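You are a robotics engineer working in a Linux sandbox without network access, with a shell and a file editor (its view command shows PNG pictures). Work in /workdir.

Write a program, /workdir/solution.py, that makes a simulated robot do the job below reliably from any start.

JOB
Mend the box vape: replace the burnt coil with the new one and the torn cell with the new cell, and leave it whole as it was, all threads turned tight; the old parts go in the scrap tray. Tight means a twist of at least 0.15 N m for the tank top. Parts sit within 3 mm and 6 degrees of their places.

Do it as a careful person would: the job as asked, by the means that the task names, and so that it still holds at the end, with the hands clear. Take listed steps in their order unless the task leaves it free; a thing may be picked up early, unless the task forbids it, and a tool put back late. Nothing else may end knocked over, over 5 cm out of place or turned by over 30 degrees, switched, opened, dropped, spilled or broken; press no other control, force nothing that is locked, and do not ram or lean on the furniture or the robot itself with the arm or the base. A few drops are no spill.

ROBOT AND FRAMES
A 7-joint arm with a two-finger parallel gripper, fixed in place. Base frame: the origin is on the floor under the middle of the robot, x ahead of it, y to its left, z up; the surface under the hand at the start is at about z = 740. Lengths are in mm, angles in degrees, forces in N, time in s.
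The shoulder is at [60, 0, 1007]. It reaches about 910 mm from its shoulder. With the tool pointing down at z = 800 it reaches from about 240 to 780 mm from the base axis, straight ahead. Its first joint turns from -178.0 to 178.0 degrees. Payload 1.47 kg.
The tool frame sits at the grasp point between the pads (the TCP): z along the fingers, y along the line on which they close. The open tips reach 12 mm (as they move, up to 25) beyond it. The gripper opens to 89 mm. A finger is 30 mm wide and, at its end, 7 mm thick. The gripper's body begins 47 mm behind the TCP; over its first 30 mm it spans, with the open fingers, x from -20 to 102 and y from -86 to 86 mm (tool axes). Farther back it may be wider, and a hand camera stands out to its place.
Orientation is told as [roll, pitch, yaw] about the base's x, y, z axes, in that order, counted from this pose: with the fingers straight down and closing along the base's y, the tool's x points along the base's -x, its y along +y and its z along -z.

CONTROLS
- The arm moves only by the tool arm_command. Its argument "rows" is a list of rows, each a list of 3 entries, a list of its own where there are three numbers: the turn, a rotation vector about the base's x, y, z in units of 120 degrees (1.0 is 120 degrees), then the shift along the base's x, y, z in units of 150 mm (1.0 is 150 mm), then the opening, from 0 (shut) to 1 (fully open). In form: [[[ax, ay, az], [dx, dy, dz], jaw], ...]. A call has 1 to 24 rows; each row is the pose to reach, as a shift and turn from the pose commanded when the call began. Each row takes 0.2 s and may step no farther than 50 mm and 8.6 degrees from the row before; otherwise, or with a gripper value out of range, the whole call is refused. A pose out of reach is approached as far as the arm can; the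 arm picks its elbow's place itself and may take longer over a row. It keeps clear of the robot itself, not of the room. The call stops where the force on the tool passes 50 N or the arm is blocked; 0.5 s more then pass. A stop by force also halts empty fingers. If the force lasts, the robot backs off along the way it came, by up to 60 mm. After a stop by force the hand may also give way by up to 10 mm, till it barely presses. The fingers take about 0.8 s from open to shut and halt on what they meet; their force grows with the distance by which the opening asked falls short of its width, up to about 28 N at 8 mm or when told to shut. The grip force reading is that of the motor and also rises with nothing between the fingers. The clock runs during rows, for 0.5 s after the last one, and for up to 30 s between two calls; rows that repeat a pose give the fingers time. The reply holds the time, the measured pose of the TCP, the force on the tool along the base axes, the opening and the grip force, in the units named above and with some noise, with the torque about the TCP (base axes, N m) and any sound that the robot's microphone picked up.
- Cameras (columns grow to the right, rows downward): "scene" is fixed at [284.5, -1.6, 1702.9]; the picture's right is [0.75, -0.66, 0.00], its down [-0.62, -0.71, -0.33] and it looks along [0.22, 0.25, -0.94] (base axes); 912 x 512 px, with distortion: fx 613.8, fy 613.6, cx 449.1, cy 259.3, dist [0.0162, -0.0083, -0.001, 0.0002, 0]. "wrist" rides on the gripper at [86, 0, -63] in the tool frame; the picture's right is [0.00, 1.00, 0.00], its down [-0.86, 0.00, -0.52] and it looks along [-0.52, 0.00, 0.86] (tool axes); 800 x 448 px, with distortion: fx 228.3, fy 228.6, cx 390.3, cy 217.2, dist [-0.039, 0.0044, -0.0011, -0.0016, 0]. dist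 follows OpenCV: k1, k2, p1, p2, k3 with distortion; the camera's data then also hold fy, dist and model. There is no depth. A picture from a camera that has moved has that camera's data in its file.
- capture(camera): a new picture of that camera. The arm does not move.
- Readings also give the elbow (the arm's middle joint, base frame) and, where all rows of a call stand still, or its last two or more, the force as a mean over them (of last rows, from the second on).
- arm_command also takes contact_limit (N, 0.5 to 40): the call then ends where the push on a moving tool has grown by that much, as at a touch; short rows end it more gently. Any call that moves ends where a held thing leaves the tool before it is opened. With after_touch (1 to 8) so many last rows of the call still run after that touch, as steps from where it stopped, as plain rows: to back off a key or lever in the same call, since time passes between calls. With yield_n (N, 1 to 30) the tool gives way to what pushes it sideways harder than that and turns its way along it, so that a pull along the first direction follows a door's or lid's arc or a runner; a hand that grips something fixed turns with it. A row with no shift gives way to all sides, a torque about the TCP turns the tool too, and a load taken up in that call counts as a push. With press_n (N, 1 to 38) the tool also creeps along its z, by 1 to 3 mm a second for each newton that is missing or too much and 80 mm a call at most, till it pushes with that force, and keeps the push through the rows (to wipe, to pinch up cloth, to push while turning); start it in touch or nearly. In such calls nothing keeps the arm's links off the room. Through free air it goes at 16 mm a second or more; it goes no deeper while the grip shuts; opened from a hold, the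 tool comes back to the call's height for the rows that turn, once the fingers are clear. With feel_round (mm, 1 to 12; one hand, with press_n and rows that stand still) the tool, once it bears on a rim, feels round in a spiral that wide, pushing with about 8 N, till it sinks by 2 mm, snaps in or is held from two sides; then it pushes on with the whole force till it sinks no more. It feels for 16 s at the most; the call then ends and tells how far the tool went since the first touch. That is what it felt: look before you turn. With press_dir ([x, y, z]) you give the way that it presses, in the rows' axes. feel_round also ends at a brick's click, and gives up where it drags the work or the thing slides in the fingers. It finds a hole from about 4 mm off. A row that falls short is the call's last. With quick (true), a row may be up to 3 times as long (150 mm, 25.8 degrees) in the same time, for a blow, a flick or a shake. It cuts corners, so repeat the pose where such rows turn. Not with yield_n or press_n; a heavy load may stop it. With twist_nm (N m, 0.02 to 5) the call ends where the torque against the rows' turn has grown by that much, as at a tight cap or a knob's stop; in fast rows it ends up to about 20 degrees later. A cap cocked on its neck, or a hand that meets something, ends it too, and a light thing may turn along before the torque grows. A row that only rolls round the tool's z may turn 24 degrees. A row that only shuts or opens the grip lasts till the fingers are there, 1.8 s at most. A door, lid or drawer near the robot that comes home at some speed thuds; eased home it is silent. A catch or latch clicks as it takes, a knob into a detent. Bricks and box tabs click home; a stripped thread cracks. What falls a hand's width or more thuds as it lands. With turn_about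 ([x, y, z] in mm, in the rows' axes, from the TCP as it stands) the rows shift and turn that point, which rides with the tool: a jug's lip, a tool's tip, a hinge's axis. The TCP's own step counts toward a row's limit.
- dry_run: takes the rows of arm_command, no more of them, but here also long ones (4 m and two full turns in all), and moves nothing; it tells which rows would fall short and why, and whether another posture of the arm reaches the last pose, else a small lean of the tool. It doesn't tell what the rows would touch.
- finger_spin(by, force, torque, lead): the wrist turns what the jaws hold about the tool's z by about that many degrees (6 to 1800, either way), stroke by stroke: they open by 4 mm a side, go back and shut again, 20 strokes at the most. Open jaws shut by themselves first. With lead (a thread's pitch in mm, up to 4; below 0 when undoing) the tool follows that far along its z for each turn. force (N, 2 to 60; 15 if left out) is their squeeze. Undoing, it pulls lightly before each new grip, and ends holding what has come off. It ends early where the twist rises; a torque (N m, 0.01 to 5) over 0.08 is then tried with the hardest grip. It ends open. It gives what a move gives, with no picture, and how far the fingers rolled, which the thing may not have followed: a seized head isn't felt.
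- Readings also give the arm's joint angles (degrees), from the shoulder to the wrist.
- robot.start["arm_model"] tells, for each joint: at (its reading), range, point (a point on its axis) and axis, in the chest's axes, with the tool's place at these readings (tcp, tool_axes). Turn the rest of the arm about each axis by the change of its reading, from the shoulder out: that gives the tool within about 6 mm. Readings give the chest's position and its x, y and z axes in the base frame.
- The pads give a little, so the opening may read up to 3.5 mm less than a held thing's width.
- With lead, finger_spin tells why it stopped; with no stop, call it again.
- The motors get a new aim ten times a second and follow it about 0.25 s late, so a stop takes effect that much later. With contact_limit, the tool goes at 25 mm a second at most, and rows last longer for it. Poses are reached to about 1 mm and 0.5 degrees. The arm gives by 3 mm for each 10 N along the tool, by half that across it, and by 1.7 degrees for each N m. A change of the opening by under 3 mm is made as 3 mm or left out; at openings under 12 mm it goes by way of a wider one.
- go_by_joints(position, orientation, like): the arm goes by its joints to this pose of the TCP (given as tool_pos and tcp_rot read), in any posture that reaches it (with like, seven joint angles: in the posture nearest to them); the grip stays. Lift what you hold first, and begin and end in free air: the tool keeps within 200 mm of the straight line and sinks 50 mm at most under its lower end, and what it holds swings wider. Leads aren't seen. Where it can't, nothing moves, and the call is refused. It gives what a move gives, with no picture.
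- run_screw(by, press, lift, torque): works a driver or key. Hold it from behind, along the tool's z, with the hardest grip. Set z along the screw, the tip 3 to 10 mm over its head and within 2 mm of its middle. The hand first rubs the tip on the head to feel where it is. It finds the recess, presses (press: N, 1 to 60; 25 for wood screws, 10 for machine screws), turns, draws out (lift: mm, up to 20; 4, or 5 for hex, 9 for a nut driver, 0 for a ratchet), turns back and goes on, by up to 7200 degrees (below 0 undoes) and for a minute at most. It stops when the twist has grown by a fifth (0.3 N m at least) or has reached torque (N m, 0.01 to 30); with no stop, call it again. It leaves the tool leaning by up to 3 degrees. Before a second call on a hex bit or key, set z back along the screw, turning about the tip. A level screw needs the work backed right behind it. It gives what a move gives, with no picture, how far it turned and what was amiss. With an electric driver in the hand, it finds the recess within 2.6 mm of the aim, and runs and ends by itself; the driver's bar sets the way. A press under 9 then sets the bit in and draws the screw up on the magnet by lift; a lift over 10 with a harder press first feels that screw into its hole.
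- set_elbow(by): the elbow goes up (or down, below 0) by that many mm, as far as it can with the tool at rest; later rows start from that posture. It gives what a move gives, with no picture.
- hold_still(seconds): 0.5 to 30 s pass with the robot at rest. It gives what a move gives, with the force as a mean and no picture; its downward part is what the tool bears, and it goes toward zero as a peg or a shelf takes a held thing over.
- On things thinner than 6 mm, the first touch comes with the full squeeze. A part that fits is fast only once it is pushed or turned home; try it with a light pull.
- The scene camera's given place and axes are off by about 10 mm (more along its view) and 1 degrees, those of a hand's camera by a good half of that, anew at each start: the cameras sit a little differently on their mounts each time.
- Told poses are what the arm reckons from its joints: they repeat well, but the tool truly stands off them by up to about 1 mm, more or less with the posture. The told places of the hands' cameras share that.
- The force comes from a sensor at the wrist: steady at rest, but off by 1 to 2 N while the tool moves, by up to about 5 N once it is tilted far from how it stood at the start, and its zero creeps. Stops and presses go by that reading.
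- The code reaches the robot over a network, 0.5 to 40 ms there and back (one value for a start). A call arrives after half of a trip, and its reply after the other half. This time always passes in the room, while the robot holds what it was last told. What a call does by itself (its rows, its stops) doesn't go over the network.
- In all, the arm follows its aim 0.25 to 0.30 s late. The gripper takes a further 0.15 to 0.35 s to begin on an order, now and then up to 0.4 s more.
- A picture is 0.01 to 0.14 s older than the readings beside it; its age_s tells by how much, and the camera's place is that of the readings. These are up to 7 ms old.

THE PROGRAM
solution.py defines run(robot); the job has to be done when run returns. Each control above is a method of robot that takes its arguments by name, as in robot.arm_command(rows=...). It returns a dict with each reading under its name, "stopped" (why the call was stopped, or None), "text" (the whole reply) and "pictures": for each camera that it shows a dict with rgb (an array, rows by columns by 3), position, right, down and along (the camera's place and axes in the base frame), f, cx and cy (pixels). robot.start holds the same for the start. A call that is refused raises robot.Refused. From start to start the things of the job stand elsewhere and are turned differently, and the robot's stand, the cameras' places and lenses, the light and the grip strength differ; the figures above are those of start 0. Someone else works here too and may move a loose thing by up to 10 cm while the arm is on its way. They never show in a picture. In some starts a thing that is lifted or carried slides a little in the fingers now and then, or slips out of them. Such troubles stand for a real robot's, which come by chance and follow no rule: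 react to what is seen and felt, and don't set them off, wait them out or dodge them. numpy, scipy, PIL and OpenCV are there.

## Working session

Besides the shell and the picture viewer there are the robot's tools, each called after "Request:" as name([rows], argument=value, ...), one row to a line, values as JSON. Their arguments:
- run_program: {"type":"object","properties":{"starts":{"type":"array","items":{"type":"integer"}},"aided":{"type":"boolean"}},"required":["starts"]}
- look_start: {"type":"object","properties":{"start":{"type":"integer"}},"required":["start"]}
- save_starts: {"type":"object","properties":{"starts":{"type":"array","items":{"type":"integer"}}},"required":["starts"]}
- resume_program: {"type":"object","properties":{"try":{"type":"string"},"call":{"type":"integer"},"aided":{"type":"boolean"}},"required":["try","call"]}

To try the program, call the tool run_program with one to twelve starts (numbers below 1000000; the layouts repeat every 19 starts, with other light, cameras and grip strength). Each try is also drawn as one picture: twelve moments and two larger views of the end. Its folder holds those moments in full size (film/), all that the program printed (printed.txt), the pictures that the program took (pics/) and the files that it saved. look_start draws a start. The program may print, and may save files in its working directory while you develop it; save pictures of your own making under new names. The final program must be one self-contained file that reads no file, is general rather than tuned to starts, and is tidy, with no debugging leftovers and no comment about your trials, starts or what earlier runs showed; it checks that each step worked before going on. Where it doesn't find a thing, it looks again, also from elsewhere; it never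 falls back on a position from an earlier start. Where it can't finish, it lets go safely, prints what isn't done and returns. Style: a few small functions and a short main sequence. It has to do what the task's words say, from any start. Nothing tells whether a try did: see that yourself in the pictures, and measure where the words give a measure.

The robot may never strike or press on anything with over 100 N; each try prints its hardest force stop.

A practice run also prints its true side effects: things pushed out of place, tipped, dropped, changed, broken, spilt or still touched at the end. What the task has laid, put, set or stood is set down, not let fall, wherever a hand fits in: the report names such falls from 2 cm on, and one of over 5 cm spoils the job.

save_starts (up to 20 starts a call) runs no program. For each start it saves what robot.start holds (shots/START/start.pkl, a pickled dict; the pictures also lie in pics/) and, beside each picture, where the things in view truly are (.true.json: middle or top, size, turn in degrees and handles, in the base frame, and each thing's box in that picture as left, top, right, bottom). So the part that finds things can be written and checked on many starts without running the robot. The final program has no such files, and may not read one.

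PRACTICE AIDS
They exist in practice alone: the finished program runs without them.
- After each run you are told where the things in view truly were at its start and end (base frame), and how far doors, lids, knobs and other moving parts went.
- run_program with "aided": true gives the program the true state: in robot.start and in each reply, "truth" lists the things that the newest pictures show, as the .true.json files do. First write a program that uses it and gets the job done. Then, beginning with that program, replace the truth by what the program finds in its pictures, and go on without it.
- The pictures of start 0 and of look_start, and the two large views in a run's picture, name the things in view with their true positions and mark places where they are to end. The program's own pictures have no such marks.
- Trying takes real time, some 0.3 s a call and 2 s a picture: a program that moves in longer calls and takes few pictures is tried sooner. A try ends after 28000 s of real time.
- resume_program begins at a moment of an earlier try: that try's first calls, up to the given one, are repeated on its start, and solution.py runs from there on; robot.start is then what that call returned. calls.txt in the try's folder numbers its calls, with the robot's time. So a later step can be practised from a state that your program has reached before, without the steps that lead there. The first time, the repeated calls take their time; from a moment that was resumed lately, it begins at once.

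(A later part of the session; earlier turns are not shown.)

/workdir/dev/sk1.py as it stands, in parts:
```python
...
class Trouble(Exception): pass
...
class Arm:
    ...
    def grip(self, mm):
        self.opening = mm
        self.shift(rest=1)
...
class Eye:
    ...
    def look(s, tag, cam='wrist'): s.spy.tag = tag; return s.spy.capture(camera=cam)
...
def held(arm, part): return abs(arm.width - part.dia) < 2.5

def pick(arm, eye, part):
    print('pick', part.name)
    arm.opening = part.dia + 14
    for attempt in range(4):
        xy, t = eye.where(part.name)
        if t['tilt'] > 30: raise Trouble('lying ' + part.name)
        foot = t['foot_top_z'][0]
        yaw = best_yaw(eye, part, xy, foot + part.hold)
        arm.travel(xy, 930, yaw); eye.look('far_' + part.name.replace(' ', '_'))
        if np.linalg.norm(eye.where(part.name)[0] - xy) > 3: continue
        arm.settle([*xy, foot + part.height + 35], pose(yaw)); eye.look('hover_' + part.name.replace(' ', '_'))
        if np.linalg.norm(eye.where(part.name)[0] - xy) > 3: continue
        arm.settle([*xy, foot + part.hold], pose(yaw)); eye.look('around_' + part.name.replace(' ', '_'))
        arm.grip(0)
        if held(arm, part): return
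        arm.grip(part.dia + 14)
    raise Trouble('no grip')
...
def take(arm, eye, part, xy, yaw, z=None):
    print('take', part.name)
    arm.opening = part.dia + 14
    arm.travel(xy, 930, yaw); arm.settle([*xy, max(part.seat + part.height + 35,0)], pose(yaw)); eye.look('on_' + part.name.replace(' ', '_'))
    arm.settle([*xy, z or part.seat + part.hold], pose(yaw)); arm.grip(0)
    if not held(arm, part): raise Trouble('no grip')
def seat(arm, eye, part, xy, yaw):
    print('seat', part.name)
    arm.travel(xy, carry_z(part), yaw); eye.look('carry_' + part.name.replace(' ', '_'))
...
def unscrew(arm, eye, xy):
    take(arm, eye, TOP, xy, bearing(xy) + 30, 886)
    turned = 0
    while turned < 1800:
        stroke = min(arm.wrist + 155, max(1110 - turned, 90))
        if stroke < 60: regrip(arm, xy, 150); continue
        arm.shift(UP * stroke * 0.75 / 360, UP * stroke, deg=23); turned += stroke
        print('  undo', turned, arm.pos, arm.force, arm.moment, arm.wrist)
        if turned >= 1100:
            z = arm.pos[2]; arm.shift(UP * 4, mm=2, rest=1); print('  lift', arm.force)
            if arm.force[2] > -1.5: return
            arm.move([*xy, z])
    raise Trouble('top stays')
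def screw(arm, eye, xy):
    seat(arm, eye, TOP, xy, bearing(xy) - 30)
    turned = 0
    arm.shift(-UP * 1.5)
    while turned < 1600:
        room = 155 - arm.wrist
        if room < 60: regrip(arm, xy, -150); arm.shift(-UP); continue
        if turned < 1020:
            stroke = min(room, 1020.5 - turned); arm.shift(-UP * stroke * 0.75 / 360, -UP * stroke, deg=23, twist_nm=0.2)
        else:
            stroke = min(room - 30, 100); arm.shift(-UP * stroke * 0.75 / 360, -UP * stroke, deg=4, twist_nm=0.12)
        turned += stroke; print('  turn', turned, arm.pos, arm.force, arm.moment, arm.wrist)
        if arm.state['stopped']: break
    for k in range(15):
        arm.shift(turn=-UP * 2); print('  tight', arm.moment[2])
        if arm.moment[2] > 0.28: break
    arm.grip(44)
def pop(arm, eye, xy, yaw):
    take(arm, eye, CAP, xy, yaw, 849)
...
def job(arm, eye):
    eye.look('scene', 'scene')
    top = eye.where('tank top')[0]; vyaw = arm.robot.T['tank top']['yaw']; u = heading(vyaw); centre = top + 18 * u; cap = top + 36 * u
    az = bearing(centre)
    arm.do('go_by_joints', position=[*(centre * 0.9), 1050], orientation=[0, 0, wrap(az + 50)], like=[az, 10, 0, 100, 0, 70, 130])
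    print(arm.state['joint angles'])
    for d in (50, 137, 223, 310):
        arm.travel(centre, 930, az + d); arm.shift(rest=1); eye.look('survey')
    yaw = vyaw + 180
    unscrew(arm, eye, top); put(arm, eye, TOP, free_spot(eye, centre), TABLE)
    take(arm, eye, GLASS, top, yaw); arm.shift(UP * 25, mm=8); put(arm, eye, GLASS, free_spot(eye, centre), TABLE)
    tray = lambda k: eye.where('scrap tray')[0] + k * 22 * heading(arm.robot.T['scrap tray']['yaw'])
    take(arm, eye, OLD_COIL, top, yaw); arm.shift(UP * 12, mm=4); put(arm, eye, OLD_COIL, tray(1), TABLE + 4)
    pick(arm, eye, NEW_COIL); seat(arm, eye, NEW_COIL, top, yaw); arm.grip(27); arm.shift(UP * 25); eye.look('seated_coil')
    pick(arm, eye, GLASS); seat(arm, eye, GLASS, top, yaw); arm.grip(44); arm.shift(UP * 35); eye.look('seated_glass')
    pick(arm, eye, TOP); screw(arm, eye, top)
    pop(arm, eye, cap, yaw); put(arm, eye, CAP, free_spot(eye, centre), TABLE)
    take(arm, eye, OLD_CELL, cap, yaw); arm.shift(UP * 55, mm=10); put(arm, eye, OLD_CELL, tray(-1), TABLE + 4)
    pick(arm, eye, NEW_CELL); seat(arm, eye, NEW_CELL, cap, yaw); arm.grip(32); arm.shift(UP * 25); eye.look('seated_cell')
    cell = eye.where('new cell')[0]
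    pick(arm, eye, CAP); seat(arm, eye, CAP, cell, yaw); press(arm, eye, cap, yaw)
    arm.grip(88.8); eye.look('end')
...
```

View /tmp/a.png

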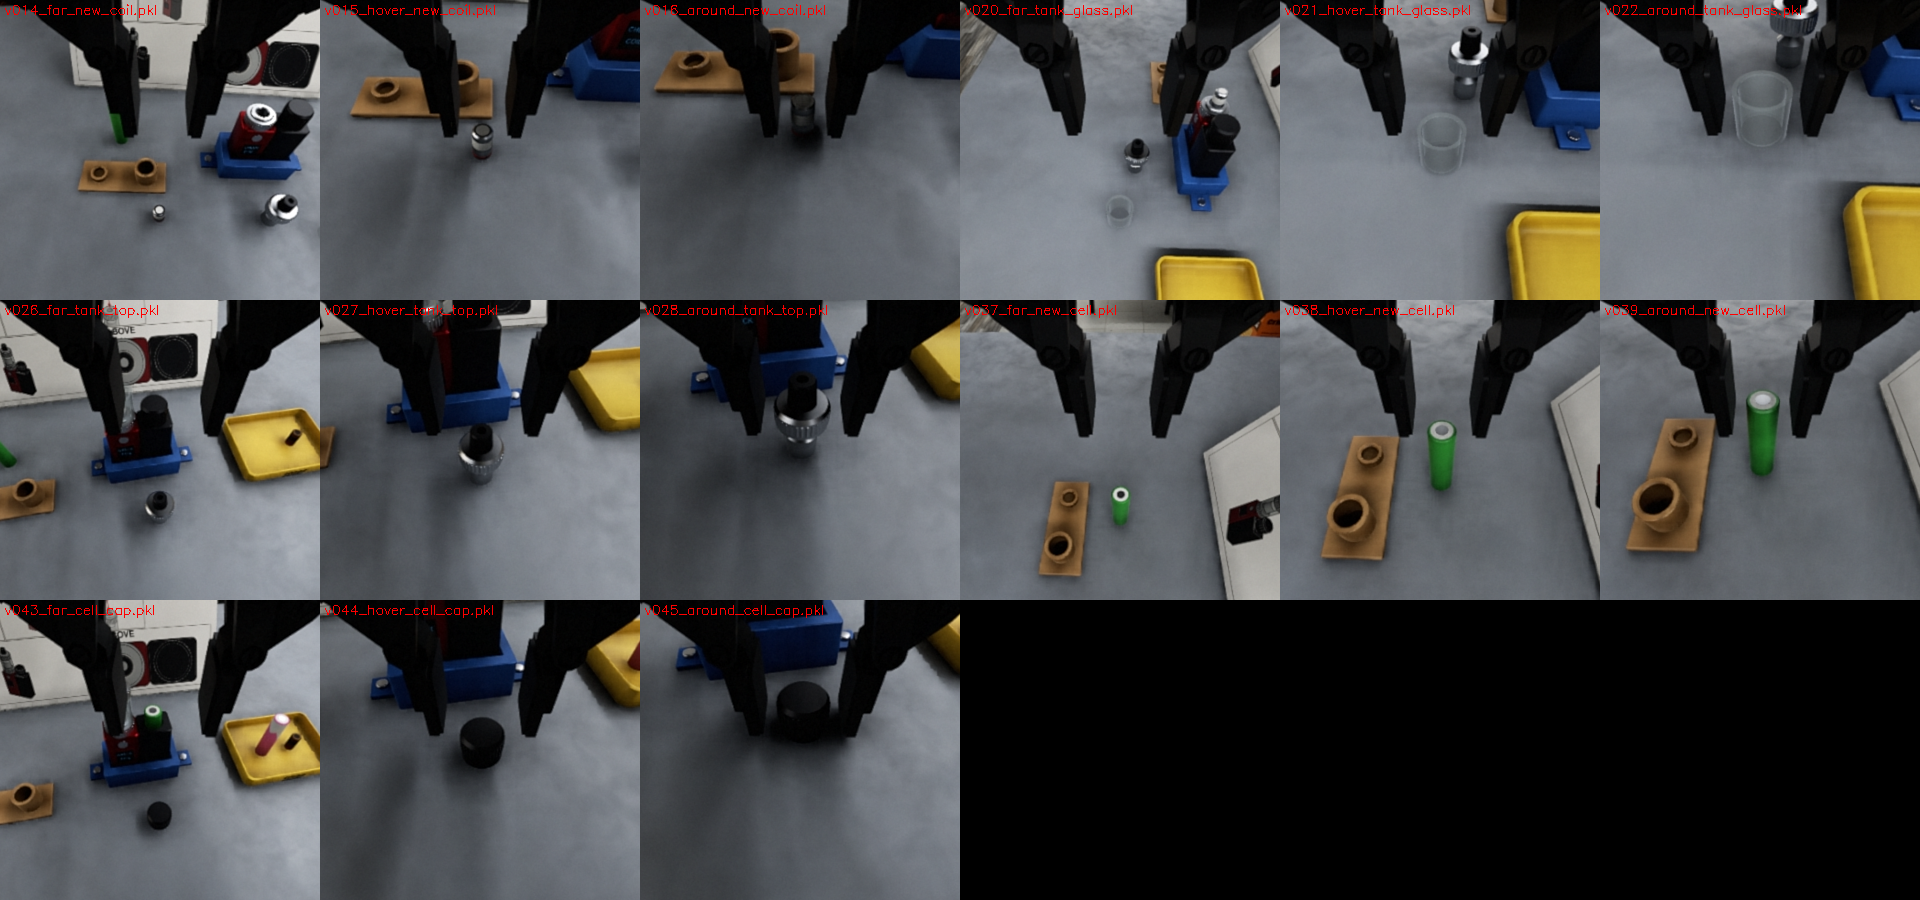

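View /tmp/b.png

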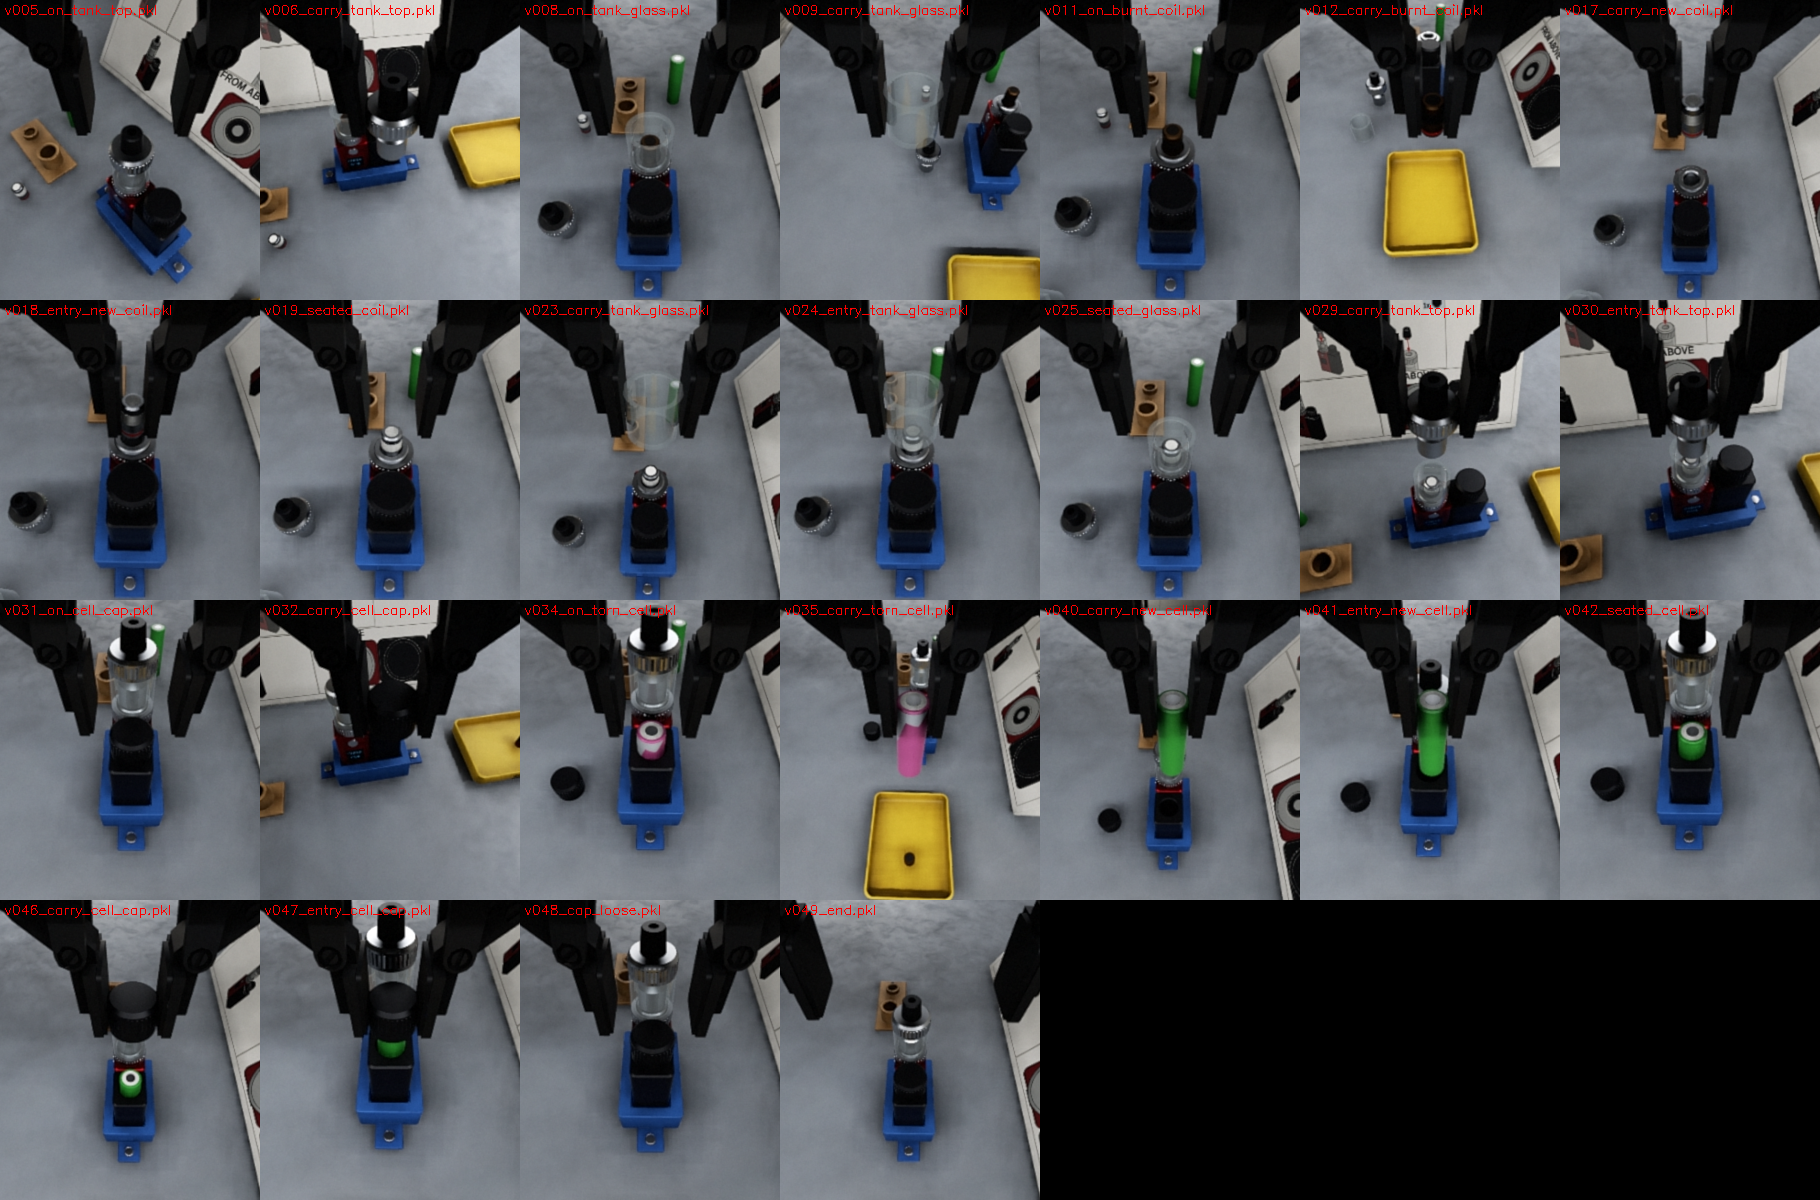

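```bash
cd /workdir/dev; cat > spy.py <<'EOF'


# ---------------------------------------------------------------- development wrapper
import pickle as _pickle
_DIA={'tank top':30,'tank glass':30,'cell cap':27.5,'burnt coil':13,'torn cell':18,'new coil':13,'new cell':18}
_WATCH=tuple(_DIA)+('spares holder','scrap tray','box vape')
class Spy:
    def __init__(s,robot):
        s._r=robot; s.start=robot.start; s.Refused=robot.Refused; s.n=0; s.calls=0; s.T={}; s.ref={}; s.last=robot.start; s.tag='x'; s.inhand=None; s.trace=[]
        s.note(robot.start,'start')
    def say(s,*a): print(f'   #{s.calls} t={s.last.get("time")}',*a)
    def note(s,r,name):
        if 'tool_pos' in r: s.last=r
        tr={t['name']:t for t in r.get('truth') or []}
        l=s.last
        if 'tool_pos' not in l: return
        p=np.array(l['tool_pos']); R=Rot.from_euler('xyz',l['tcp_rot'],degrees=True).as_matrix()@np.diag([-1.,1,-1])
        for line in (r.get('text') or '').split('\n'):
            if line.startswith('heard'): s.say(line)
        if r.get('stopped') and 'as much as was asked' not in r['stopped'] and 'amount asked' not in r['stopped']: s.say('STOP',r['stopped'][:110],l['tool_pos'],l['ft_force'])
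        s.T.update(tr)
        s.trace.append((s.calls,name,l.get('time'),l['tool_pos'],l['tcp_rot'],l['grip_width'],l['ft_force'],l['moment'],{n:(t.get('centre'),t.get('tilt'),t.get('yaw')) for n,t in tr.items() if n in _WATCH}))
        loc={n:R.T@(np.array(t['centre'],float)-p) for n,t in s.T.items() if n in _DIA}
        gripping=l['grip_force']>10 and l['grip_width']>3
        if s.inhand and not gripping:
            n=s.inhand[0]; s.inhand=None; s.ref[n]=s.T[n]
            if l['grip_width']<3: s.say('LOST',n,s.T[n]['centre'],'tilt',s.T[n].get('tilt'),'tcp',p)
        if gripping and not s.inhand:
            c=[n for n in loc if abs(_DIA[n]-l['grip_width'])<2 and abs(loc[n][1])<5 and np.hypot(loc[n][0],loc[n][2]-25)<40]
            if c:
                n=min(c,key=lambda n:np.hypot(loc[n][0],loc[n][2]-22)); s.inhand=[n,loc[n]]
                if np.abs(loc[n][:2]).max()>1.6: s.say('held off',n,loc[n].round(1))
        if s.inhand and s.inhand[0] in tr:
            n=s.inhand[0]
            if np.abs(loc[n]-s.inhand[1]).max()>2.1:
                s.say('SLID',n,s.inhand[1].round(1),'->',loc[n].round(1),'tilt',s.T[n].get('tilt'),'w',l['grip_width'],'tcp',p); s.inhand[1]=loc[n]
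        for n,t in tr.items():
            if n not in _WATCH: continue
            old=s.ref.setdefault(n,t)
            if s.inhand and s.inhand[0]==n: continue
            if np.abs(np.array(t['centre'])-old['centre']).max()>4:
                s.say('MOVED',n,old['centre'],'->',t['centre'],'tilt',t.get('tilt'),'yaw',old.get('yaw'),t.get('yaw'),'w',l['grip_width'],'tcp',p); s.ref[n]=t
    def __getattr__(s,name):
        f=getattr(s._r,name)
        def g(**k):
            r=f(**k); s.calls+=1
            s.note(r,name)
            if name=='capture':
                pic=dict(r['pictures'][k['camera']]); pic['png']=cv2.imencode('.png',pic.pop('rgb'))[1]
                _pickle.dump(dict(pic=pic,pos=s.last['tool_pos'],rot=s.last['tcp_rot'],w=s.last['grip_width'],truth=dict(s.T),seen=[t['name'] for t in r.get('truth') or []],call=s.calls),open(f'v{s.n:03d}_{s.tag}.pkl','wb')); s.n+=1
            return r
        return g
_run=run
def run(robot):
    if 'tool_pos' not in robot.start: robot.start=robot.hold_still(seconds=0.5)
    spy=Spy(robot)
    try: _run(spy)
    finally: _pickle.dump(spy.trace,open('trace.pkl','wb'))
EOF
python - <<'EOF'
s=open('sk1.py').read()
s=s.replace("    print(arm.state['joint angles'])\n","    eye.look('high')\n")
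s=s.replace("        print('  undo', turned, arm.pos, arm.force, arm.moment, arm.wrist)\n","")
s=s.replace("; print('  turn', turned, arm.pos, arm.force, arm.moment, arm.wrist)","")
s=s.replace("; print('  tight', arm.moment[2])","")
s=s.replace("    arm.grip(44)\ndef pop","    print('  tight', turned, k, arm.moment[2]); arm.grip(44)\ndef pop")
s=s.replace("        if held(arm, part): return\n","        if held(arm, part): eye.look('gripped_' + part.name.replace(' ', '_')); return\n")
s=s.replace("    if not held(arm, part): raise Trouble('no grip')\ndef seat","    if not held(arm, part): raise Trouble('no grip')\n    eye.look('gripped_' + part.name.replace(' ', '_'))\ndef seat")
open('sk1.py','w').write(s)
EOF
cat sk1.py spy.py > ../solution.py; cd ..; python -c "import solution"; for s in 20 27; do grep -E 'MOVED|SLID|heard|TROUBLE' runs/025_start$s/printed.txt | cut -c1-150 | head -8; done; df -h /workdir | tail -1; du -sh runs
```

```text
   #52 t=74.9 SLID tank top [-0.1  0.4 34.9] tilt 1 w 29.9 tcp [670.1  92.6 947.9]
   #178 t=208.9 SLID tank top [ 0.8  0.4 35.5] tilt 0 w 29.9 tcp [590.4  65.3 948.5]
   #241 t=287.3 heard: pop
   #284 t=333.4 MOVED new cell [724.0, 302.0, 772.0] -> [718. 301. 773.] tilt 11 w 0.0 tcp [719.3 295.8 831.1]
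   #285 t=334.7 MOVED new cell [718.0, 301.0, 773.0] -> [726. 302. 773.] tilt 4 w 31.9 tcp [719.5 295.8 829.4]
   #310 t=353.7 MOVED new cell [724.0, 302.0, 772.0] -> [717. 301. 773.] tilt 13 w 0.0 tcp [716.9 297.7 831.2]
   #311 t=355.2 MOVED new cell [717.0, 301.0, 773.0] -> [725. 302. 773.] tilt 2 w 31.9 tcp [717.1 298.  829.7]
TROUBLE no grip
   #217 t=263.7 heard: pop
   #313 t=368.6 heard: snap
/dev/vda        252G  2.0G   80G   3% /
419M	runs
```

Request:
run_program(starts=[3,4,6,7,10,11,12,13,14,15,17,18], aided=true)

```text
start 3: the program ran to its end; ended at 360 s after 323 calls; force stops 0; side effects: none; picture: runs/026_start3/film.png
truly, at the start (base frame, mm): new coil middle [516.0, -172.0, 752.0], turned -50.0 degrees; tank glass middle [620.0, -157.0, 845.0], turned -90.0 degrees; new cell middle [701.0, 76.0, 772.0], turned 161.0 degrees; tank top middle [620.0, -157.0, 853.0], turned -90.0 degrees; drip tip middle [620.0, -157.0, 878.0], turned -90.0 degrees; cell cap middle [620.0, -193.0, 831.0], turned -90.0 degrees; scrap top [610.0, -365.0, 744.0], turned -90.0 degrees; box vape middle [620.0, -175.0, 790.0], turned -90.0 degrees; spares holder middle [590.0, -5.0, 753.0], turned -90.0 degrees
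truly, at the end (base frame, mm): tank glass middle [619.0, -158.0, 845.0], turned -89.0 degrees; tank top middle [619.0, -157.0, 853.0], turned -150.0 degrees; drip tip middle [619.0, -157.0, 878.0], turned -150.0 degrees; cell cap middle [620.0, -193.0, 831.0], turned -91.0 degrees; burnt coil middle [610.0, -388.0, 756.0], turned -92.0 degrees; torn cell middle [610.0, -345.0, 776.0], turned -98.0 degrees; scrap top [610.0, -365.0, 744.0], turned -90.0 degrees; box vape middle [619.0, -175.0, 790.0], turned -90.0 degrees; vape leaflet middle [775.0, -274.0, 873.0], turned -90.0 degrees; scrap tray middle [610.0, -365.0, 750.0], turned -90.0 degrees; spares holder middle [590.0, -5.0, 753.0], turned -90.0 degrees; thumb nut middle [660.0, -540.0, 747.0], turned -90.0 degrees; thumb nut middle [720.0, -540.0, 747.0], turned -90.0 degrees
take tank top
  lift [ 0.1  0.  -0.5]
put tank top [ 530. -105.]
yaw -71.0 clear 14.7
  touch -0.8999999999999773
take tank glass
put tank glass [ 540. -235.]
yaw 56.0 clear 14.7
  touch -0.5
take burnt coil
put burnt coil [ 610. -387.]
yaw 88.0 clear -5.5
  touch 0.10000000000002274
pick new coil
yaw 92.0 clear 15.0
seat new coil
  probe 0 0 6.1
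  probe 1.5 0 -0.3
pick tank glass
yaw 56.0 clear 14.7
seat tank glass
  probe 0 0 -0.2
pick tank top
yaw 69.0 clear 14.8
seat tank top
  probe 0 0 0.7
  tight 1120.5 5 0.3
take cell cap
   #225 t=256.0 MOVED new coil [620.0, -157.0, 837.0] -> [625.0, -157.0, 838.0] tilt 4 yaw -52.0 -56.0 w 27.5 tcp [ 625.5 -192.6  850.1]
   #225 t=256.0 MOVED tank glass [620.0, -158.0, 845.0] -> [625.0, -157.0, 846.0] tilt 4 yaw -89.0 -89.0 w 27.5 tcp [ 625.5 -192.6  850.1]
   #225 t=256.0 MOVED tank top [620.0, -157.0, 853.0] -> [626.0, -157.0, 854.0] tilt 4 yaw -151.0 -150.0 w 27.5 tcp [ 625.5 -192.6  850.1]
   #234 t=262.6 heard: pop
  pop 5 [-8.5  0.5 -4.6]
   #235 t=264.1 MOVED tank top [626.0, -157.0, 854.0] -> [621.0, -157.0, 853.0] tilt 1 yaw -150.0 -150.0 w 27.5 tcp [ 622.4 -191.9  859.1]
   #236 t=265.6 MOVED new coil [625.0, -157.0, 838.0] -> [620.0, -157.0, 837.0] tilt 0 yaw -56.0 -56.0 w 27.5 tcp [ 619.6 -193.7  880. ]
   #236 t=265.6 MOVED tank glass [625.0, -157.0, 846.0] -> [619.0, -157.0, 845.0] tilt 0 yaw -89.0 -89.0 w 27.5 tcp [ 619.6 -193.7  880. ]
put cell cap [ 540. -165.]
yaw 13.0 clear 14.2
  touch -0.10000000000002274
take torn cell
put torn cell [ 610. -343.]
yaw 91.0 clear 15.0
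  touch 0.10000000000002274
pick new cell
yaw 86.0 clear 15.0
seat new cell
  probe 0 0 0.3
pick cell cap
yaw 13.0 clear 13.3
seat cell cap
  probe 0 0 0.9
   #319 t=355.6 heard: snap
  press [-2.   0.7 13.4] [ 622.  -193.2  865.4]

start 4: the program ran to its end; ended at 367 s after 325 calls; force stops 0; side effects: none; picture: runs/026_start4/film.png
truly, at the start (base frame, mm): new coil middle [519.0, 346.0, 752.0], turned 59.0 degrees; tank glass middle [620.0, 143.0, 845.0], turned -90.0 degrees; new cell middle [507.0, 274.0, 772.0], turned -113.0 degrees; tank top middle [620.0, 143.0, 853.0], turned -90.0 degrees; drip tip middle [620.0, 143.0, 878.0], turned -90.0 degrees; cell cap middle [620.0, 107.0, 831.0], turned -90.0 degrees; scrap top [610.0, -65.0, 744.0], turned -90.0 degrees; box vape middle [620.0, 125.0, 790.0], turned -90.0 degrees; scrap tray middle [610.0, -65.0, 750.0], turned -90.0 degrees; thumb nut middle [540.0, -240.0, 747.0], turned -90.0 degrees
truly, at the end (base frame, mm): tank glass middle [620.0, 144.0, 845.0], turned -88.0 degrees; tank top middle [620.0, 143.0, 853.0], turned -8.0 degrees; drip tip middle [620.0, 143.0, 878.0], turned -8.0 degrees; cell cap middle [620.0, 107.0, 831.0], turned -101.0 degrees; torn cell middle [610.0, -45.0, 776.0], turned -86.0 degrees; box vape middle [620.0, 125.0, 790.0], turned -90.0 degrees; vape leaflet middle [832.0, 61.0, 873.0], turned -107.0 degrees; scrap tray middle [610.0, -65.0, 750.0], turned -90.0 degrees; spares holder middle [590.0, 295.0, 753.0], turned -90.0 degrees; thumb nut middle [600.0, -240.0, 747.0], turned -90.0 degrees; thumb nut middle [660.0, -240.0, 747.0], turned -90.0 degrees; thumb nut middle [720.0, -240.0, 747.0], turned -90.0 degrees
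take tank top
  lift [-0.1 -0.1 -0.3]
put tank top [540. 115.]
yaw -18.0 clear 10.1
  touch 1.8999999999999773
take tank glass
put tank glass [530. 195.]
yaw 70.0 clear 14.8
  touch -0.39999999999997726
take burnt coil
put burnt coil [610. -87.]
yaw 92.0 clear -5.5
  touch 0.0
pick new coil
yaw 94.0 clear 15.0
seat new coil
  probe 0 0 -0.3
pick tank glass
yaw 70.0 clear 14.8
seat tank glass
  probe 0 0 0.5
pick tank top
yaw -18.0 clear 9.7
seat tank top
  probe 0 0 -0.5
  tight 1116.2 5 0.33
take cell cap
   #205 t=245.0 MOVED tank glass [620.0, 143.0, 845.0] -> [625.0, 143.0, 846.0] tilt 3 yaw -90.0 -89.0 w 27.6 tcp [624.7 107.4 850.1]
   #205 t=245.0 MOVED tank top [620.0, 143.0, 853.0] -> [625.0, 143.0, 854.0] tilt 3 yaw -9.0 -8.0 w 27.6 tcp [624.7 107.4 850.1]
   #208 t=247.4 MOVED new coil [621.0, 143.0, 837.0] -> [626.0, 143.0, 838.0] tilt 4 yaw 55.0 40.0 w 27.6 tcp [626.4 107.5 850.2]
   #215 t=252.8 heard: pop
  pop 4 [-9.3 -1.3 -3.6]
   #216 t=254.6 MOVED new coil [626.0, 143.0, 838.0] -> [621.0, 143.0, 837.0] tilt 1 yaw 40.0 40.0 w 27.6 tcp [621.5 106.6 859.9]
   #216 t=254.6 MOVED tank glass [625.0, 143.0, 846.0] -> [620.0, 143.0, 845.0] tilt 1 yaw -89.0 -89.0 w 27.6 tcp [621.5 106.6 859.9]
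   #216 t=254.6 MOVED tank top [625.0, 143.0, 854.0] -> [620.0, 142.0, 853.0] tilt 1 yaw -8.0 -8.0 w 27.6 tcp [621.5 106.6 859.9]
put cell cap [540. 115.]
yaw 42.0 clear 9.7
  touch -0.6000000000000227
take torn cell
put torn cell [610. -43.]
yaw 86.0 clear 15.0
  touch 0.2999999999999545
pick new cell
yaw 88.0 clear 15.0
seat new cell
  probe 0 0 -0.3
pick cell cap
yaw 42.0 clear 10.0
seat cell cap
  probe 0 0 13.1
  probe 1.5 0 13.3
  probe 1.5 60 12.6
  probe 1.5 120 0.3
   #321 t=361.9 heard: snap
  press [-4.3 -2.  20. ] [622.5 106.9 865.1]

start 6: the program ran to its end; ended at 120 s after 99 calls; force stops 0; side effects: none; picture: runs/026_start6/film.png
truly, at the start (base frame, mm): new coil middle [455.0, 169.0, 752.0], turned -2.0 degrees; tank glass middle [570.0, 93.0, 845.0], turned -90.0 degrees; new cell middle [523.0, -12.0, 772.0], turned 88.0 degrees; tank top middle [570.0, 93.0, 853.0], turned -90.0 degrees; drip tip middle [570.0, 93.0, 878.0], turned -90.0 degrees; cell cap middle [570.0, 57.0, 831.0], turned -90.0 degrees; scrap top [560.0, -115.0, 744.0], turned -90.0 degrees; spares holder middle [540.0, 245.0, 753.0], turned -90.0 degrees; box vape middle [570.0, 75.0, 790.0], turned -90.0 degrees
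truly, at the end (base frame, mm): new coil middle [455.0, 169.0, 752.0], turned -2.0 degrees; tank glass middle [421.0, 66.0, 755.0], turned -41.0 degrees; new cell middle [523.0, -12.0, 772.0], turned 88.0 degrees; tank top middle [492.0, 66.0, 760.0], turned 8.0 degrees; drip tip middle [492.0, 66.0, 785.0], turned 8.0 degrees; cell cap middle [570.0, 57.0, 831.0], turned -89.0 degrees; scrap top [560.0, -115.0, 744.0], turned -90.0 degrees; scrap tray middle [560.0, -115.0, 750.0], turned -90.0 degrees; thumb nut middle [670.0, -290.0, 747.0], turned -90.0 degrees; box vape middle [570.0, 75.0, 790.0], turned -89.0 degrees; mill hopper middle [670.0, -395.0, 761.0], turned -90.0 degrees; bearing bar middle [535.0, -415.0, 747.0], turned -90.0 degrees; side frame middle [535.0, -475.0, 775.0], turned -90.0 degrees; vape leaflet middle [753.0, 155.0, 873.0], turned -84.0 degrees; spares holder middle [540.0, 245.0, 753.0], turned -90.0 degrees; side frame middle [535.0, -535.0, 775.0], turned -90.0 degrees
take tank top
  lift [-0.2  0.  -0.5]
put tank top [490.  65.]
yaw -32.0 clear 9.3
  touch 0.5
take tank glass
put tank glass [420.  65.]
yaw 139.0 clear 14.5
  touch 0.10000000000002274
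take burnt coil
put burnt coil [ 560. -137.]
yaw 86.0 clear -5.5
   #94 t=116.7 heard: thud
   #94 t=116.7 STOP stopped in row 6: the held thing left the tool; the commanded pose is now the measured one [559.4, -133.4, 928.7] [-0.5, -0.8, 0.3]
   #94 t=116.7 LOST burnt coil [545.0, -271.0, 760.0] tilt 126 tcp [ 559.4 -133.4  928.7]
TROUBLE lost burnt coil

start 7: the program ran to its end; ended at 371 s after 337 calls; force stops 0; side effects: none; picture: runs/026_start7/film.png
truly, at the start (base frame, mm): new coil middle [394.0, 144.0, 752.0], turned 48.0 degrees; tank glass middle [570.0, 93.0, 845.0], turned -90.0 degrees; new cell middle [507.0, -82.0, 772.0], turned -104.0 degrees; tank top middle [570.0, 93.0, 853.0], turned -90.0 degrees; drip tip middle [570.0, 93.0, 878.0], turned -90.0 degrees; cell cap middle [570.0, 57.0, 831.0], turned -90.0 degrees; scrap top [488.0, 99.0, 744.0], turned -87.0 degrees; spares holder middle [540.0, 245.0, 753.0], turned -90.0 degrees; box vape middle [570.0, 75.0, 790.0], turned -90.0 degrees; scrap tray middle [488.0, 99.0, 750.0], turned -87.0 degrees
truly, at the end (base frame, mm): tank glass middle [570.0, 93.0, 845.0], turned -90.0 degrees; tank top middle [570.0, 93.0, 853.0], turned 50.0 degrees; drip tip middle [570.0, 93.0, 878.0], turned 50.0 degrees; cell cap middle [570.0, 57.0, 831.0], turned -90.0 degrees; burnt coil middle [490.0, 77.0, 756.0], turned -91.0 degrees; torn cell middle [487.0, 122.0, 776.0], turned 166.0 degrees; scrap top [488.0, 99.0, 744.0], turned -87.0 degrees; box vape middle [570.0, 75.0, 790.0], turned -90.0 degrees; scrap tray middle [488.0, 99.0, 750.0], turned -87.0 degrees; spares holder middle [540.0, 245.0, 753.0], turned -90.0 degrees; vape leaflet middle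 [847.0, -42.0, 873.0], turned -83.0 degrees; thumb nut middle [550.0, -290.0, 747.0], turned -90.0 degrees; thumb nut middle [610.0, -290.0, 747.0], turned -90.0 degrees; thumb nut middle [490.0, -290.0, 747.0], turned -90.0 degrees; thumb nut middle [670.0, -290.0, 747.0], turned -90.0 degrees
take tank top
  lift [ 0.2  0.  -0.6]
put tank top [650.  75.]
yaw -173.0 clear 14.3
  touch 2.3999999999999773
take tank glass
put tank glass [470. -25.]
yaw 87.0 clear 15.0
  touch -0.5
take burnt coil
put burnt coil [489.15139104  77.03015024]
yaw 89.0 clear -5.5
  touch 0.20000000000004547
pick new coil
yaw 160.0 clear 14.3
   #106 t=126.1 MOVED new coil [394.0, 144.0, 752.0] -> [344.0, 128.0, 752.0] tilt 0 yaw 48.0 46.0 w 26.9 tcp [394.8 143.6 799.5]
yaw 160.0 clear 15.0
seat new coil
  probe 0 0 -0.3
pick tank glass
yaw 87.0 clear 15.0
seat tank glass
  probe 0 0 -0.5
pick tank top
yaw 157.0 clear 14.3
seat tank top
  probe 0 0 0.3
  tight 1120.5 4 0.31
take cell cap
   #224 t=255.7 MOVED new coil [570.0, 93.0, 837.0] -> [575.0, 93.0, 838.0] tilt 3 yaw -25.0 -27.0 w 27.6 tcp [575.4  57.3 850.6]
   #224 t=255.7 MOVED tank top [570.0, 93.0, 853.0] -> [576.0, 93.0, 854.0] tilt 3 yaw 49.0 50.0 w 27.6 tcp [575.4  57.3 850.6]
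   #225 t=256.4 MOVED tank glass [571.0, 94.0, 845.0] -> [576.0, 94.0, 846.0] tilt 4 yaw -90.0 -90.0 w 27.6 tcp [576.2  57.2 850.8]
   #233 t=262.4 heard: pop
  pop 4 [-6.8 -0.4 -4.7]
   #234 t=263.9 MOVED tank glass [576.0, 94.0, 846.0] -> [571.0, 93.0, 845.0] tilt 1 yaw -90.0 -90.0 w 27.6 tcp [572.6  57.2 860.2]
   #234 t=263.9 MOVED tank top [576.0, 93.0, 854.0] -> [571.0, 93.0, 853.0] tilt 1 yaw 50.0 50.0 w 27.6 tcp [572.6  57.2 860.2]
   #235 t=265.3 MOVED new coil [575.0, 93.0, 838.0] -> [570.0, 93.0, 837.0] tilt 0 yaw -27.0 -27.0 w 27.6 tcp [568.9  56.7 879.3]
put cell cap [650.  75.]
yaw 167.0 clear 14.2
  touch 0.20000000000004547
take torn cell
put torn cell [486.84860896 120.96984976]
yaw -16.0 clear 13.9
  touch 0.39999999999997726
pick new cell
yaw -39.0 clear 14.8
seat new cell
  probe 0 0 0.6
pick cell cap
yaw 167.0 clear 14.2
seat cell cap
  probe 0 0 0.7
   #333 t=365.8 heard: snap
  press [-5.5 -1.4 26.6] [574.6  57.1 865.4]

start 10: the program ran to its end; ended at 146 s after 123 calls; force stops 0; side effects: none; picture: runs/026_start10/film.png
truly, at the start (base frame, mm): new coil middle [657.0, 270.0, 752.0], turned -120.0 degrees; tank glass middle [670.0, 193.0, 845.0], turned -90.0 degrees; new cell middle [562.0, 289.0, 777.0], turned -103.0 degrees; tank top middle [670.0, 193.0, 853.0], turned -90.0 degrees; drip tip middle [670.0, 193.0, 878.0], turned -90.0 degrees; cell cap middle [670.0, 157.0, 831.0], turned -90.0 degrees; scrap top [660.0, -15.0, 744.0], turned -90.0 degrees; thumb nut middle [590.0, -190.0, 747.0], turned -90.0 degrees; thumb nut middle [650.0, -190.0, 747.0], turned -90.0 degrees; bearing bar middle [635.0, -260.0, 747.0], turned -90.0 degrees; scrap tray middle [660.0, -15.0, 750.0], turned -90.0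 degrees
truly, at the end (base frame, mm): new coil middle [681.0, 281.0, 747.0], turned -66.0 degrees; tank glass middle [571.0, 96.0, 755.0], turned -90.0 degrees; new cell middle [562.0, 289.0, 777.0], turned -103.0 degrees; tank top middle [590.0, 165.0, 760.0], turned -14.0 degrees; drip tip middle [590.0, 165.0, 785.0], turned -14.0 degrees; cell cap middle [670.0, 157.0, 831.0], turned -90.0 degrees; box vape middle [670.0, 175.0, 790.0], turned -90.0 degrees; spares holder middle [578.0, 291.0, 753.0], turned -63.0 degrees; scrap tray middle [660.0, -15.0, 750.0], turned -90.0 degrees; vape leaflet middle [923.0, 109.0, 873.0], turned -108.0 degrees; thumb nut middle [650.0, -190.0, 747.0], turned -90.0 degrees; thumb nut middle [710.0, -190.0, 747.0], turned -90.0 degrees; thumb nut middle [590.0, -190.0, 747.0], turned -90.0 degrees; thumb nut middle [770.0, -190.0, 747.0], turned -90.0 degrees
take tank top
  lift [-0.1 -0.2 -0.7]
put tank top [590. 165.]
yaw -14.0 clear 11.4
  touch 2.3999999999999773
take tank glass
put tank glass [570.  95.]
yaw 89.0 clear 15.0
  touch 0.20000000000004547
take burnt coil
put burnt coil [660. -37.]
yaw 87.0 clear -5.5
  touch -0.10000000000002274
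pick new coil
yaw -88.0 clear 8.3
seat new coil
   #116 t=137.5 heard: thud
   #116 t=137.5 STOP stopped in row 3: the held thing left the tool; the commanded pose is now the measured one [657.6, 269.7, 929.8] [0.0, 0.0, 0.2]
   #116 t=137.5 LOST new coil [681.0, 281.0, 747.0] tilt 90 tcp [657.6 269.7 929.8]
TROUBLE lost new coil

start 11: the program ran to its end; ended at 371 s after 322 calls; force stops 0; side effects: none; picture: runs/026_start11/film.png
truly, at the start (base frame, mm): new coil middle [496.0, 170.0, 752.0], turned -166.0 degrees; tank glass middle [620.0, 343.0, 845.0], turned -90.0 degrees; new cell middle [565.0, 388.0, 772.0], turned 0.0 degrees; tank top middle [620.0, 343.0, 853.0], turned -90.0 degrees; drip tip middle [620.0, 343.0, 878.0], turned -90.0 degrees; cell cap middle [620.0, 307.0, 831.0], turned -90.0 degrees; scrap top [610.0, 135.0, 744.0], turned -90.0 degrees; thumb nut middle [540.0, -40.0, 747.0], turned -90.0 degrees; thumb nut middle [600.0, -40.0, 747.0], turned -90.0 degrees; bearing bar middle [585.0, -110.0, 747.0], turned -90.0 degrees; scrap tray middle [610.0, 135.0, 750.0], turned -90.0 degrees; bearing bar middle [585.0, -165.0, 747.0], turned -90.0 degrees; thumb nut middle [660.0, -40.0, 747.0], turned -90.0 degrees; side frame middle [585.0, -225.0, 775.0], turned -90.0 degrees
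truly, at the end (base frame, mm): tank glass middle [620.0, 343.0, 845.0], turned -90.0 degrees; tank top middle [620.0, 343.0, 853.0], turned -51.0 degrees; drip tip middle [620.0, 343.0, 878.0], turned -51.0 degrees; cell cap middle [620.0, 307.0, 831.0], turned -102.0 degrees; burnt coil middle [610.0, 113.0, 756.0], turned -89.0 degrees; torn cell middle [609.0, 156.0, 776.0], turned -85.0 degrees; scrap top [610.0, 135.0, 744.0], turned -90.0 degrees; box vape middle [620.0, 325.0, 790.0], turned -90.0 degrees; scrap tray middle [610.0, 135.0, 750.0], turned -90.0 degrees; spares holder middle [590.0, 495.0, 753.0], turned -90.0 degrees; vape leaflet middle [875.0, 287.0, 873.0], turned -106.0 degrees; thumb nut middle [600.0, -40.0, 747.0], turned -90.0 degrees; thumb nut middle [660.0, -40.0, 747.0], turned -90.0 degrees; thumb nut middle [540.0, -40.0, 747.0], turned -90.0 degrees; thumb nut middle [720.0, -40.0, 747.0], turned -90.0 degrees
take tank top
  lift [-0.1  0.  -0.5]
put tank top [540. 315.]
yaw -40.0 clear 3.5
  touch 0.39999999999997726
take tank glass
put tank glass [510. 245.]
yaw 86.0 clear 15.0
  touch 0.0
take burnt coil
put burnt coil [610. 113.]
yaw 90.0 clear -5.5
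  touch -0.2999999999999545
pick new coil
yaw 89.0 clear 15.0
seat new coil
  probe 0 0 0.3
pick tank glass
yaw 86.0 clear 15.0
seat tank glass
  probe 0 0 0.4
pick tank top
yaw 0.0 clear 2.6
seat tank top
  probe 0 0 0.7
  tight 1120.5 4 0.3
take cell cap
   #213 t=249.3 MOVED tank glass [620.0, 343.0, 845.0] -> [625.0, 343.0, 846.0] tilt 3 yaw -89.0 -91.0 w 27.5 tcp [624.8 307.4 850.4]
   #213 t=249.3 MOVED tank top [620.0, 342.0, 853.0] -> [625.0, 343.0, 854.0] tilt 3 yaw -52.0 -52.0 w 27.5 tcp [624.8 307.4 850.4]
   #214 t=250.0 MOVED new coil [620.0, 343.0, 837.0] -> [626.0, 343.0, 838.0] tilt 4 yaw -166.0 -176.0 w 27.5 tcp [626.  307.1 850.5]
   #223 t=256.6 heard: pop
  pop 5 [-8.   0.2 -5. ]
   #224 t=258.1 MOVED new coil [626.0, 343.0, 838.0] -> [620.0, 342.0, 837.0] tilt 0 yaw -176.0 -175.0 w 27.5 tcp [621.7 306.5 859.4]
   #224 t=258.1 MOVED tank glass [625.0, 343.0, 846.0] -> [620.0, 342.0, 845.0] tilt 0 yaw -91.0 -90.0 w 27.5 tcp [621.7 306.5 859.4]
   #224 t=258.1 MOVED tank top [625.0, 343.0, 854.0] -> [620.0, 342.0, 853.0] tilt 0 yaw -52.0 -51.0 w 27.5 tcp [621.7 306.5 859.4]
put cell cap [540. 315.]
yaw -10.0 clear -1.2
  touch 0.0
take torn cell
put torn cell [610. 157.]
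yaw 94.0 clear 15.0
  touch -0.6000000000000227
pick new cell
yaw -26.0 clear 13.8
seat new cell
  probe 0 0 -0.3
pick cell cap
yaw 0.0 clear 13.2
seat cell cap
  probe 0 0 0.8
   #318 t=366.5 heard: snap
  press [-2.6 -2.7 13.8] [621.8 306.4 865.3]

start 12: the program ran to its end; ended at 367 s after 327 calls; force stops 0; side effects: none; picture: runs/026_start12/film.png
truly, at the start (base frame, mm): new coil middle [647.0, 353.0, 752.0], turned -109.0 degrees; tank glass middle [570.0, 93.0, 845.0], turned -90.0 degrees; new cell middle [426.0, 110.0, 772.0], turned -131.0 degrees; tank top middle [570.0, 93.0, 853.0], turned -90.0 degrees; drip tip middle [570.0, 93.0, 878.0], turned -90.0 degrees; cell cap middle [570.0, 57.0, 831.0], turned -90.0 degrees; scrap top [560.0, -115.0, 744.0], turned -90.0 degrees; spares holder middle [540.0, 245.0, 753.0], turned -90.0 degrees; box vape middle [570.0, 75.0, 790.0], turned -90.0 degrees
truly, at the end (base frame, mm): tank glass middle [570.0, 94.0, 845.0], turned -88.0 degrees; tank top middle [570.0, 94.0, 853.0], turned 14.0 degrees; drip tip middle [570.0, 94.0, 878.0], turned 14.0 degrees; cell cap middle [570.0, 58.0, 831.0], turned -151.0 degrees; burnt coil middle [560.0, -138.0, 756.0], turned -93.0 degrees; torn cell middle [558.0, -93.0, 776.0], turned -88.0 degrees; scrap top [560.0, -115.0, 744.0], turned -90.0 degrees; box vape middle [570.0, 76.0, 790.0], turned -90.0 degrees; vape leaflet middle [793.0, 21.0, 873.0], turned -96.0 degrees; scrap tray middle [560.0, -115.0, 750.0], turned -90.0 degrees; spares holder middle [540.0, 245.0, 753.0], turned -90.0 degrees; thumb nut middle [550.0, -290.0, 747.0], turned -90.0 degrees; thumb nut middle [610.0, -290.0, 747.0], turned -90.0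 degrees; thumb nut middle [490.0, -290.0, 747.0], turned -90.0 degrees; thumb nut middle [670.0, -290.0, 747.0], turned -90.0 degrees
take tank top
  lift [ 0.1 -0.2 -0.7]
put tank top [490.  65.]
yaw -32.0 clear 9.3
  touch -0.20000000000004547
take tank glass
put tank glass [460.  -5.]
yaw 89.0 clear 15.0
  touch 0.20000000000004547
take burnt coil
put burnt coil [ 560. -137.]
yaw 86.0 clear -5.5
  touch 0.20000000000004547
pick new coil
yaw 89.0 clear 15.0
seat new coil
  probe 0 0 6.4
  probe 1.5 0 -0.2
pick tank glass
yaw 89.0 clear 15.0
seat tank glass
  probe 0 0 0.1
pick tank top
yaw -22.0 clear 8.9
seat tank top
  probe 0 0 -0.1
  tight 1120.5 4 0.3
take cell cap
   #220 t=255.4 MOVED tank glass [570.0, 93.0, 845.0] -> [575.0, 94.0, 846.0] tilt 3 yaw -89.0 -89.0 w 27.6 tcp [575.4  57.7 850.2]
   #220 t=255.4 MOVED tank top [570.0, 93.0, 853.0] -> [576.0, 94.0, 854.0] tilt 3 yaw 13.0 14.0 w 27.6 tcp [575.4  57.7 850.2]
   #221 t=256.1 MOVED new coil [571.0, 93.0, 837.0] -> [576.0, 93.0, 838.0] tilt 4 yaw -107.0 -107.0 w 27.6 tcp [576.2  57.5 850.1]
   #228 t=261.5 heard: pop
  pop 4 [-8.6 -0.8 -4.1]
   #229 t=263.3 MOVED new coil [576.0, 93.0, 838.0] -> [571.0, 93.0, 837.0] tilt 1 yaw -107.0 -108.0 w 27.6 tcp [572.6  57.3 860.4]
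   #229 t=263.3 MOVED tank top [576.0, 94.0, 854.0] -> [571.0, 93.0, 853.0] tilt 1 yaw 14.0 14.0 w 27.6 tcp [572.6  57.3 860.4]
   #230 t=264.6 MOVED tank glass [575.0, 94.0, 846.0] -> [569.0, 93.0, 845.0] tilt 0 yaw -89.0 -88.0 w 27.6 tcp [569.8  57.4 879.7]
put cell cap [490.  75.]
yaw -21.0 clear 0.0
  touch -0.39999999999997726
take torn cell
put torn cell [560. -93.]
yaw 91.0 clear 15.0
  touch 0.39999999999997726
pick new cell
yaw 94.0 clear 15.0
seat new cell
  probe 0 0 47.7
  probe 1.5 0 0.1
pick cell cap
yaw 39.0 clear 7.1
seat cell cap
  probe 0 0 0.7
   #323 t=362.2 heard: snap
  press [-3.5  0.3 12.2] [571.3  57.  865.6]

start 13: the program ran to its end; ended at 368 s after 323 calls; force stops 0; side effects: none; picture: runs/026_start13/film.png
truly, at the start (base frame, mm): new coil middle [508.0, 71.0, 752.0], turned 68.0 degrees; tank glass middle [570.0, 143.0, 845.0], turned -90.0 degrees; new cell middle [497.0, 449.0, 772.0], turned 110.0 degrees; tank top middle [570.0, 143.0, 853.0], turned -90.0 degrees; drip tip middle [570.0, 143.0, 878.0], turned -90.0 degrees; cell cap middle [570.0, 107.0, 831.0], turned -90.0 degrees; scrap top [560.0, -65.0, 744.0], turned -90.0 degrees; thumb nut middle [490.0, -240.0, 747.0], turned -90.0 degrees; thumb nut middle [550.0, -240.0, 747.0], turned -90.0 degrees; bearing bar middle [535.0, -310.0, 747.0], turned -90.0 degrees; bearing bar middle [535.0, -365.0, 747.0], turned -90.0 degrees; thumb nut middle [610.0, -240.0, 747.0], turned -90.0 degrees; side frame middle [535.0, -425.0, 775.0], turned -90.0 degrees; scrap tray middle [560.0, -65.0, 750.0], turned -90.0 degrees
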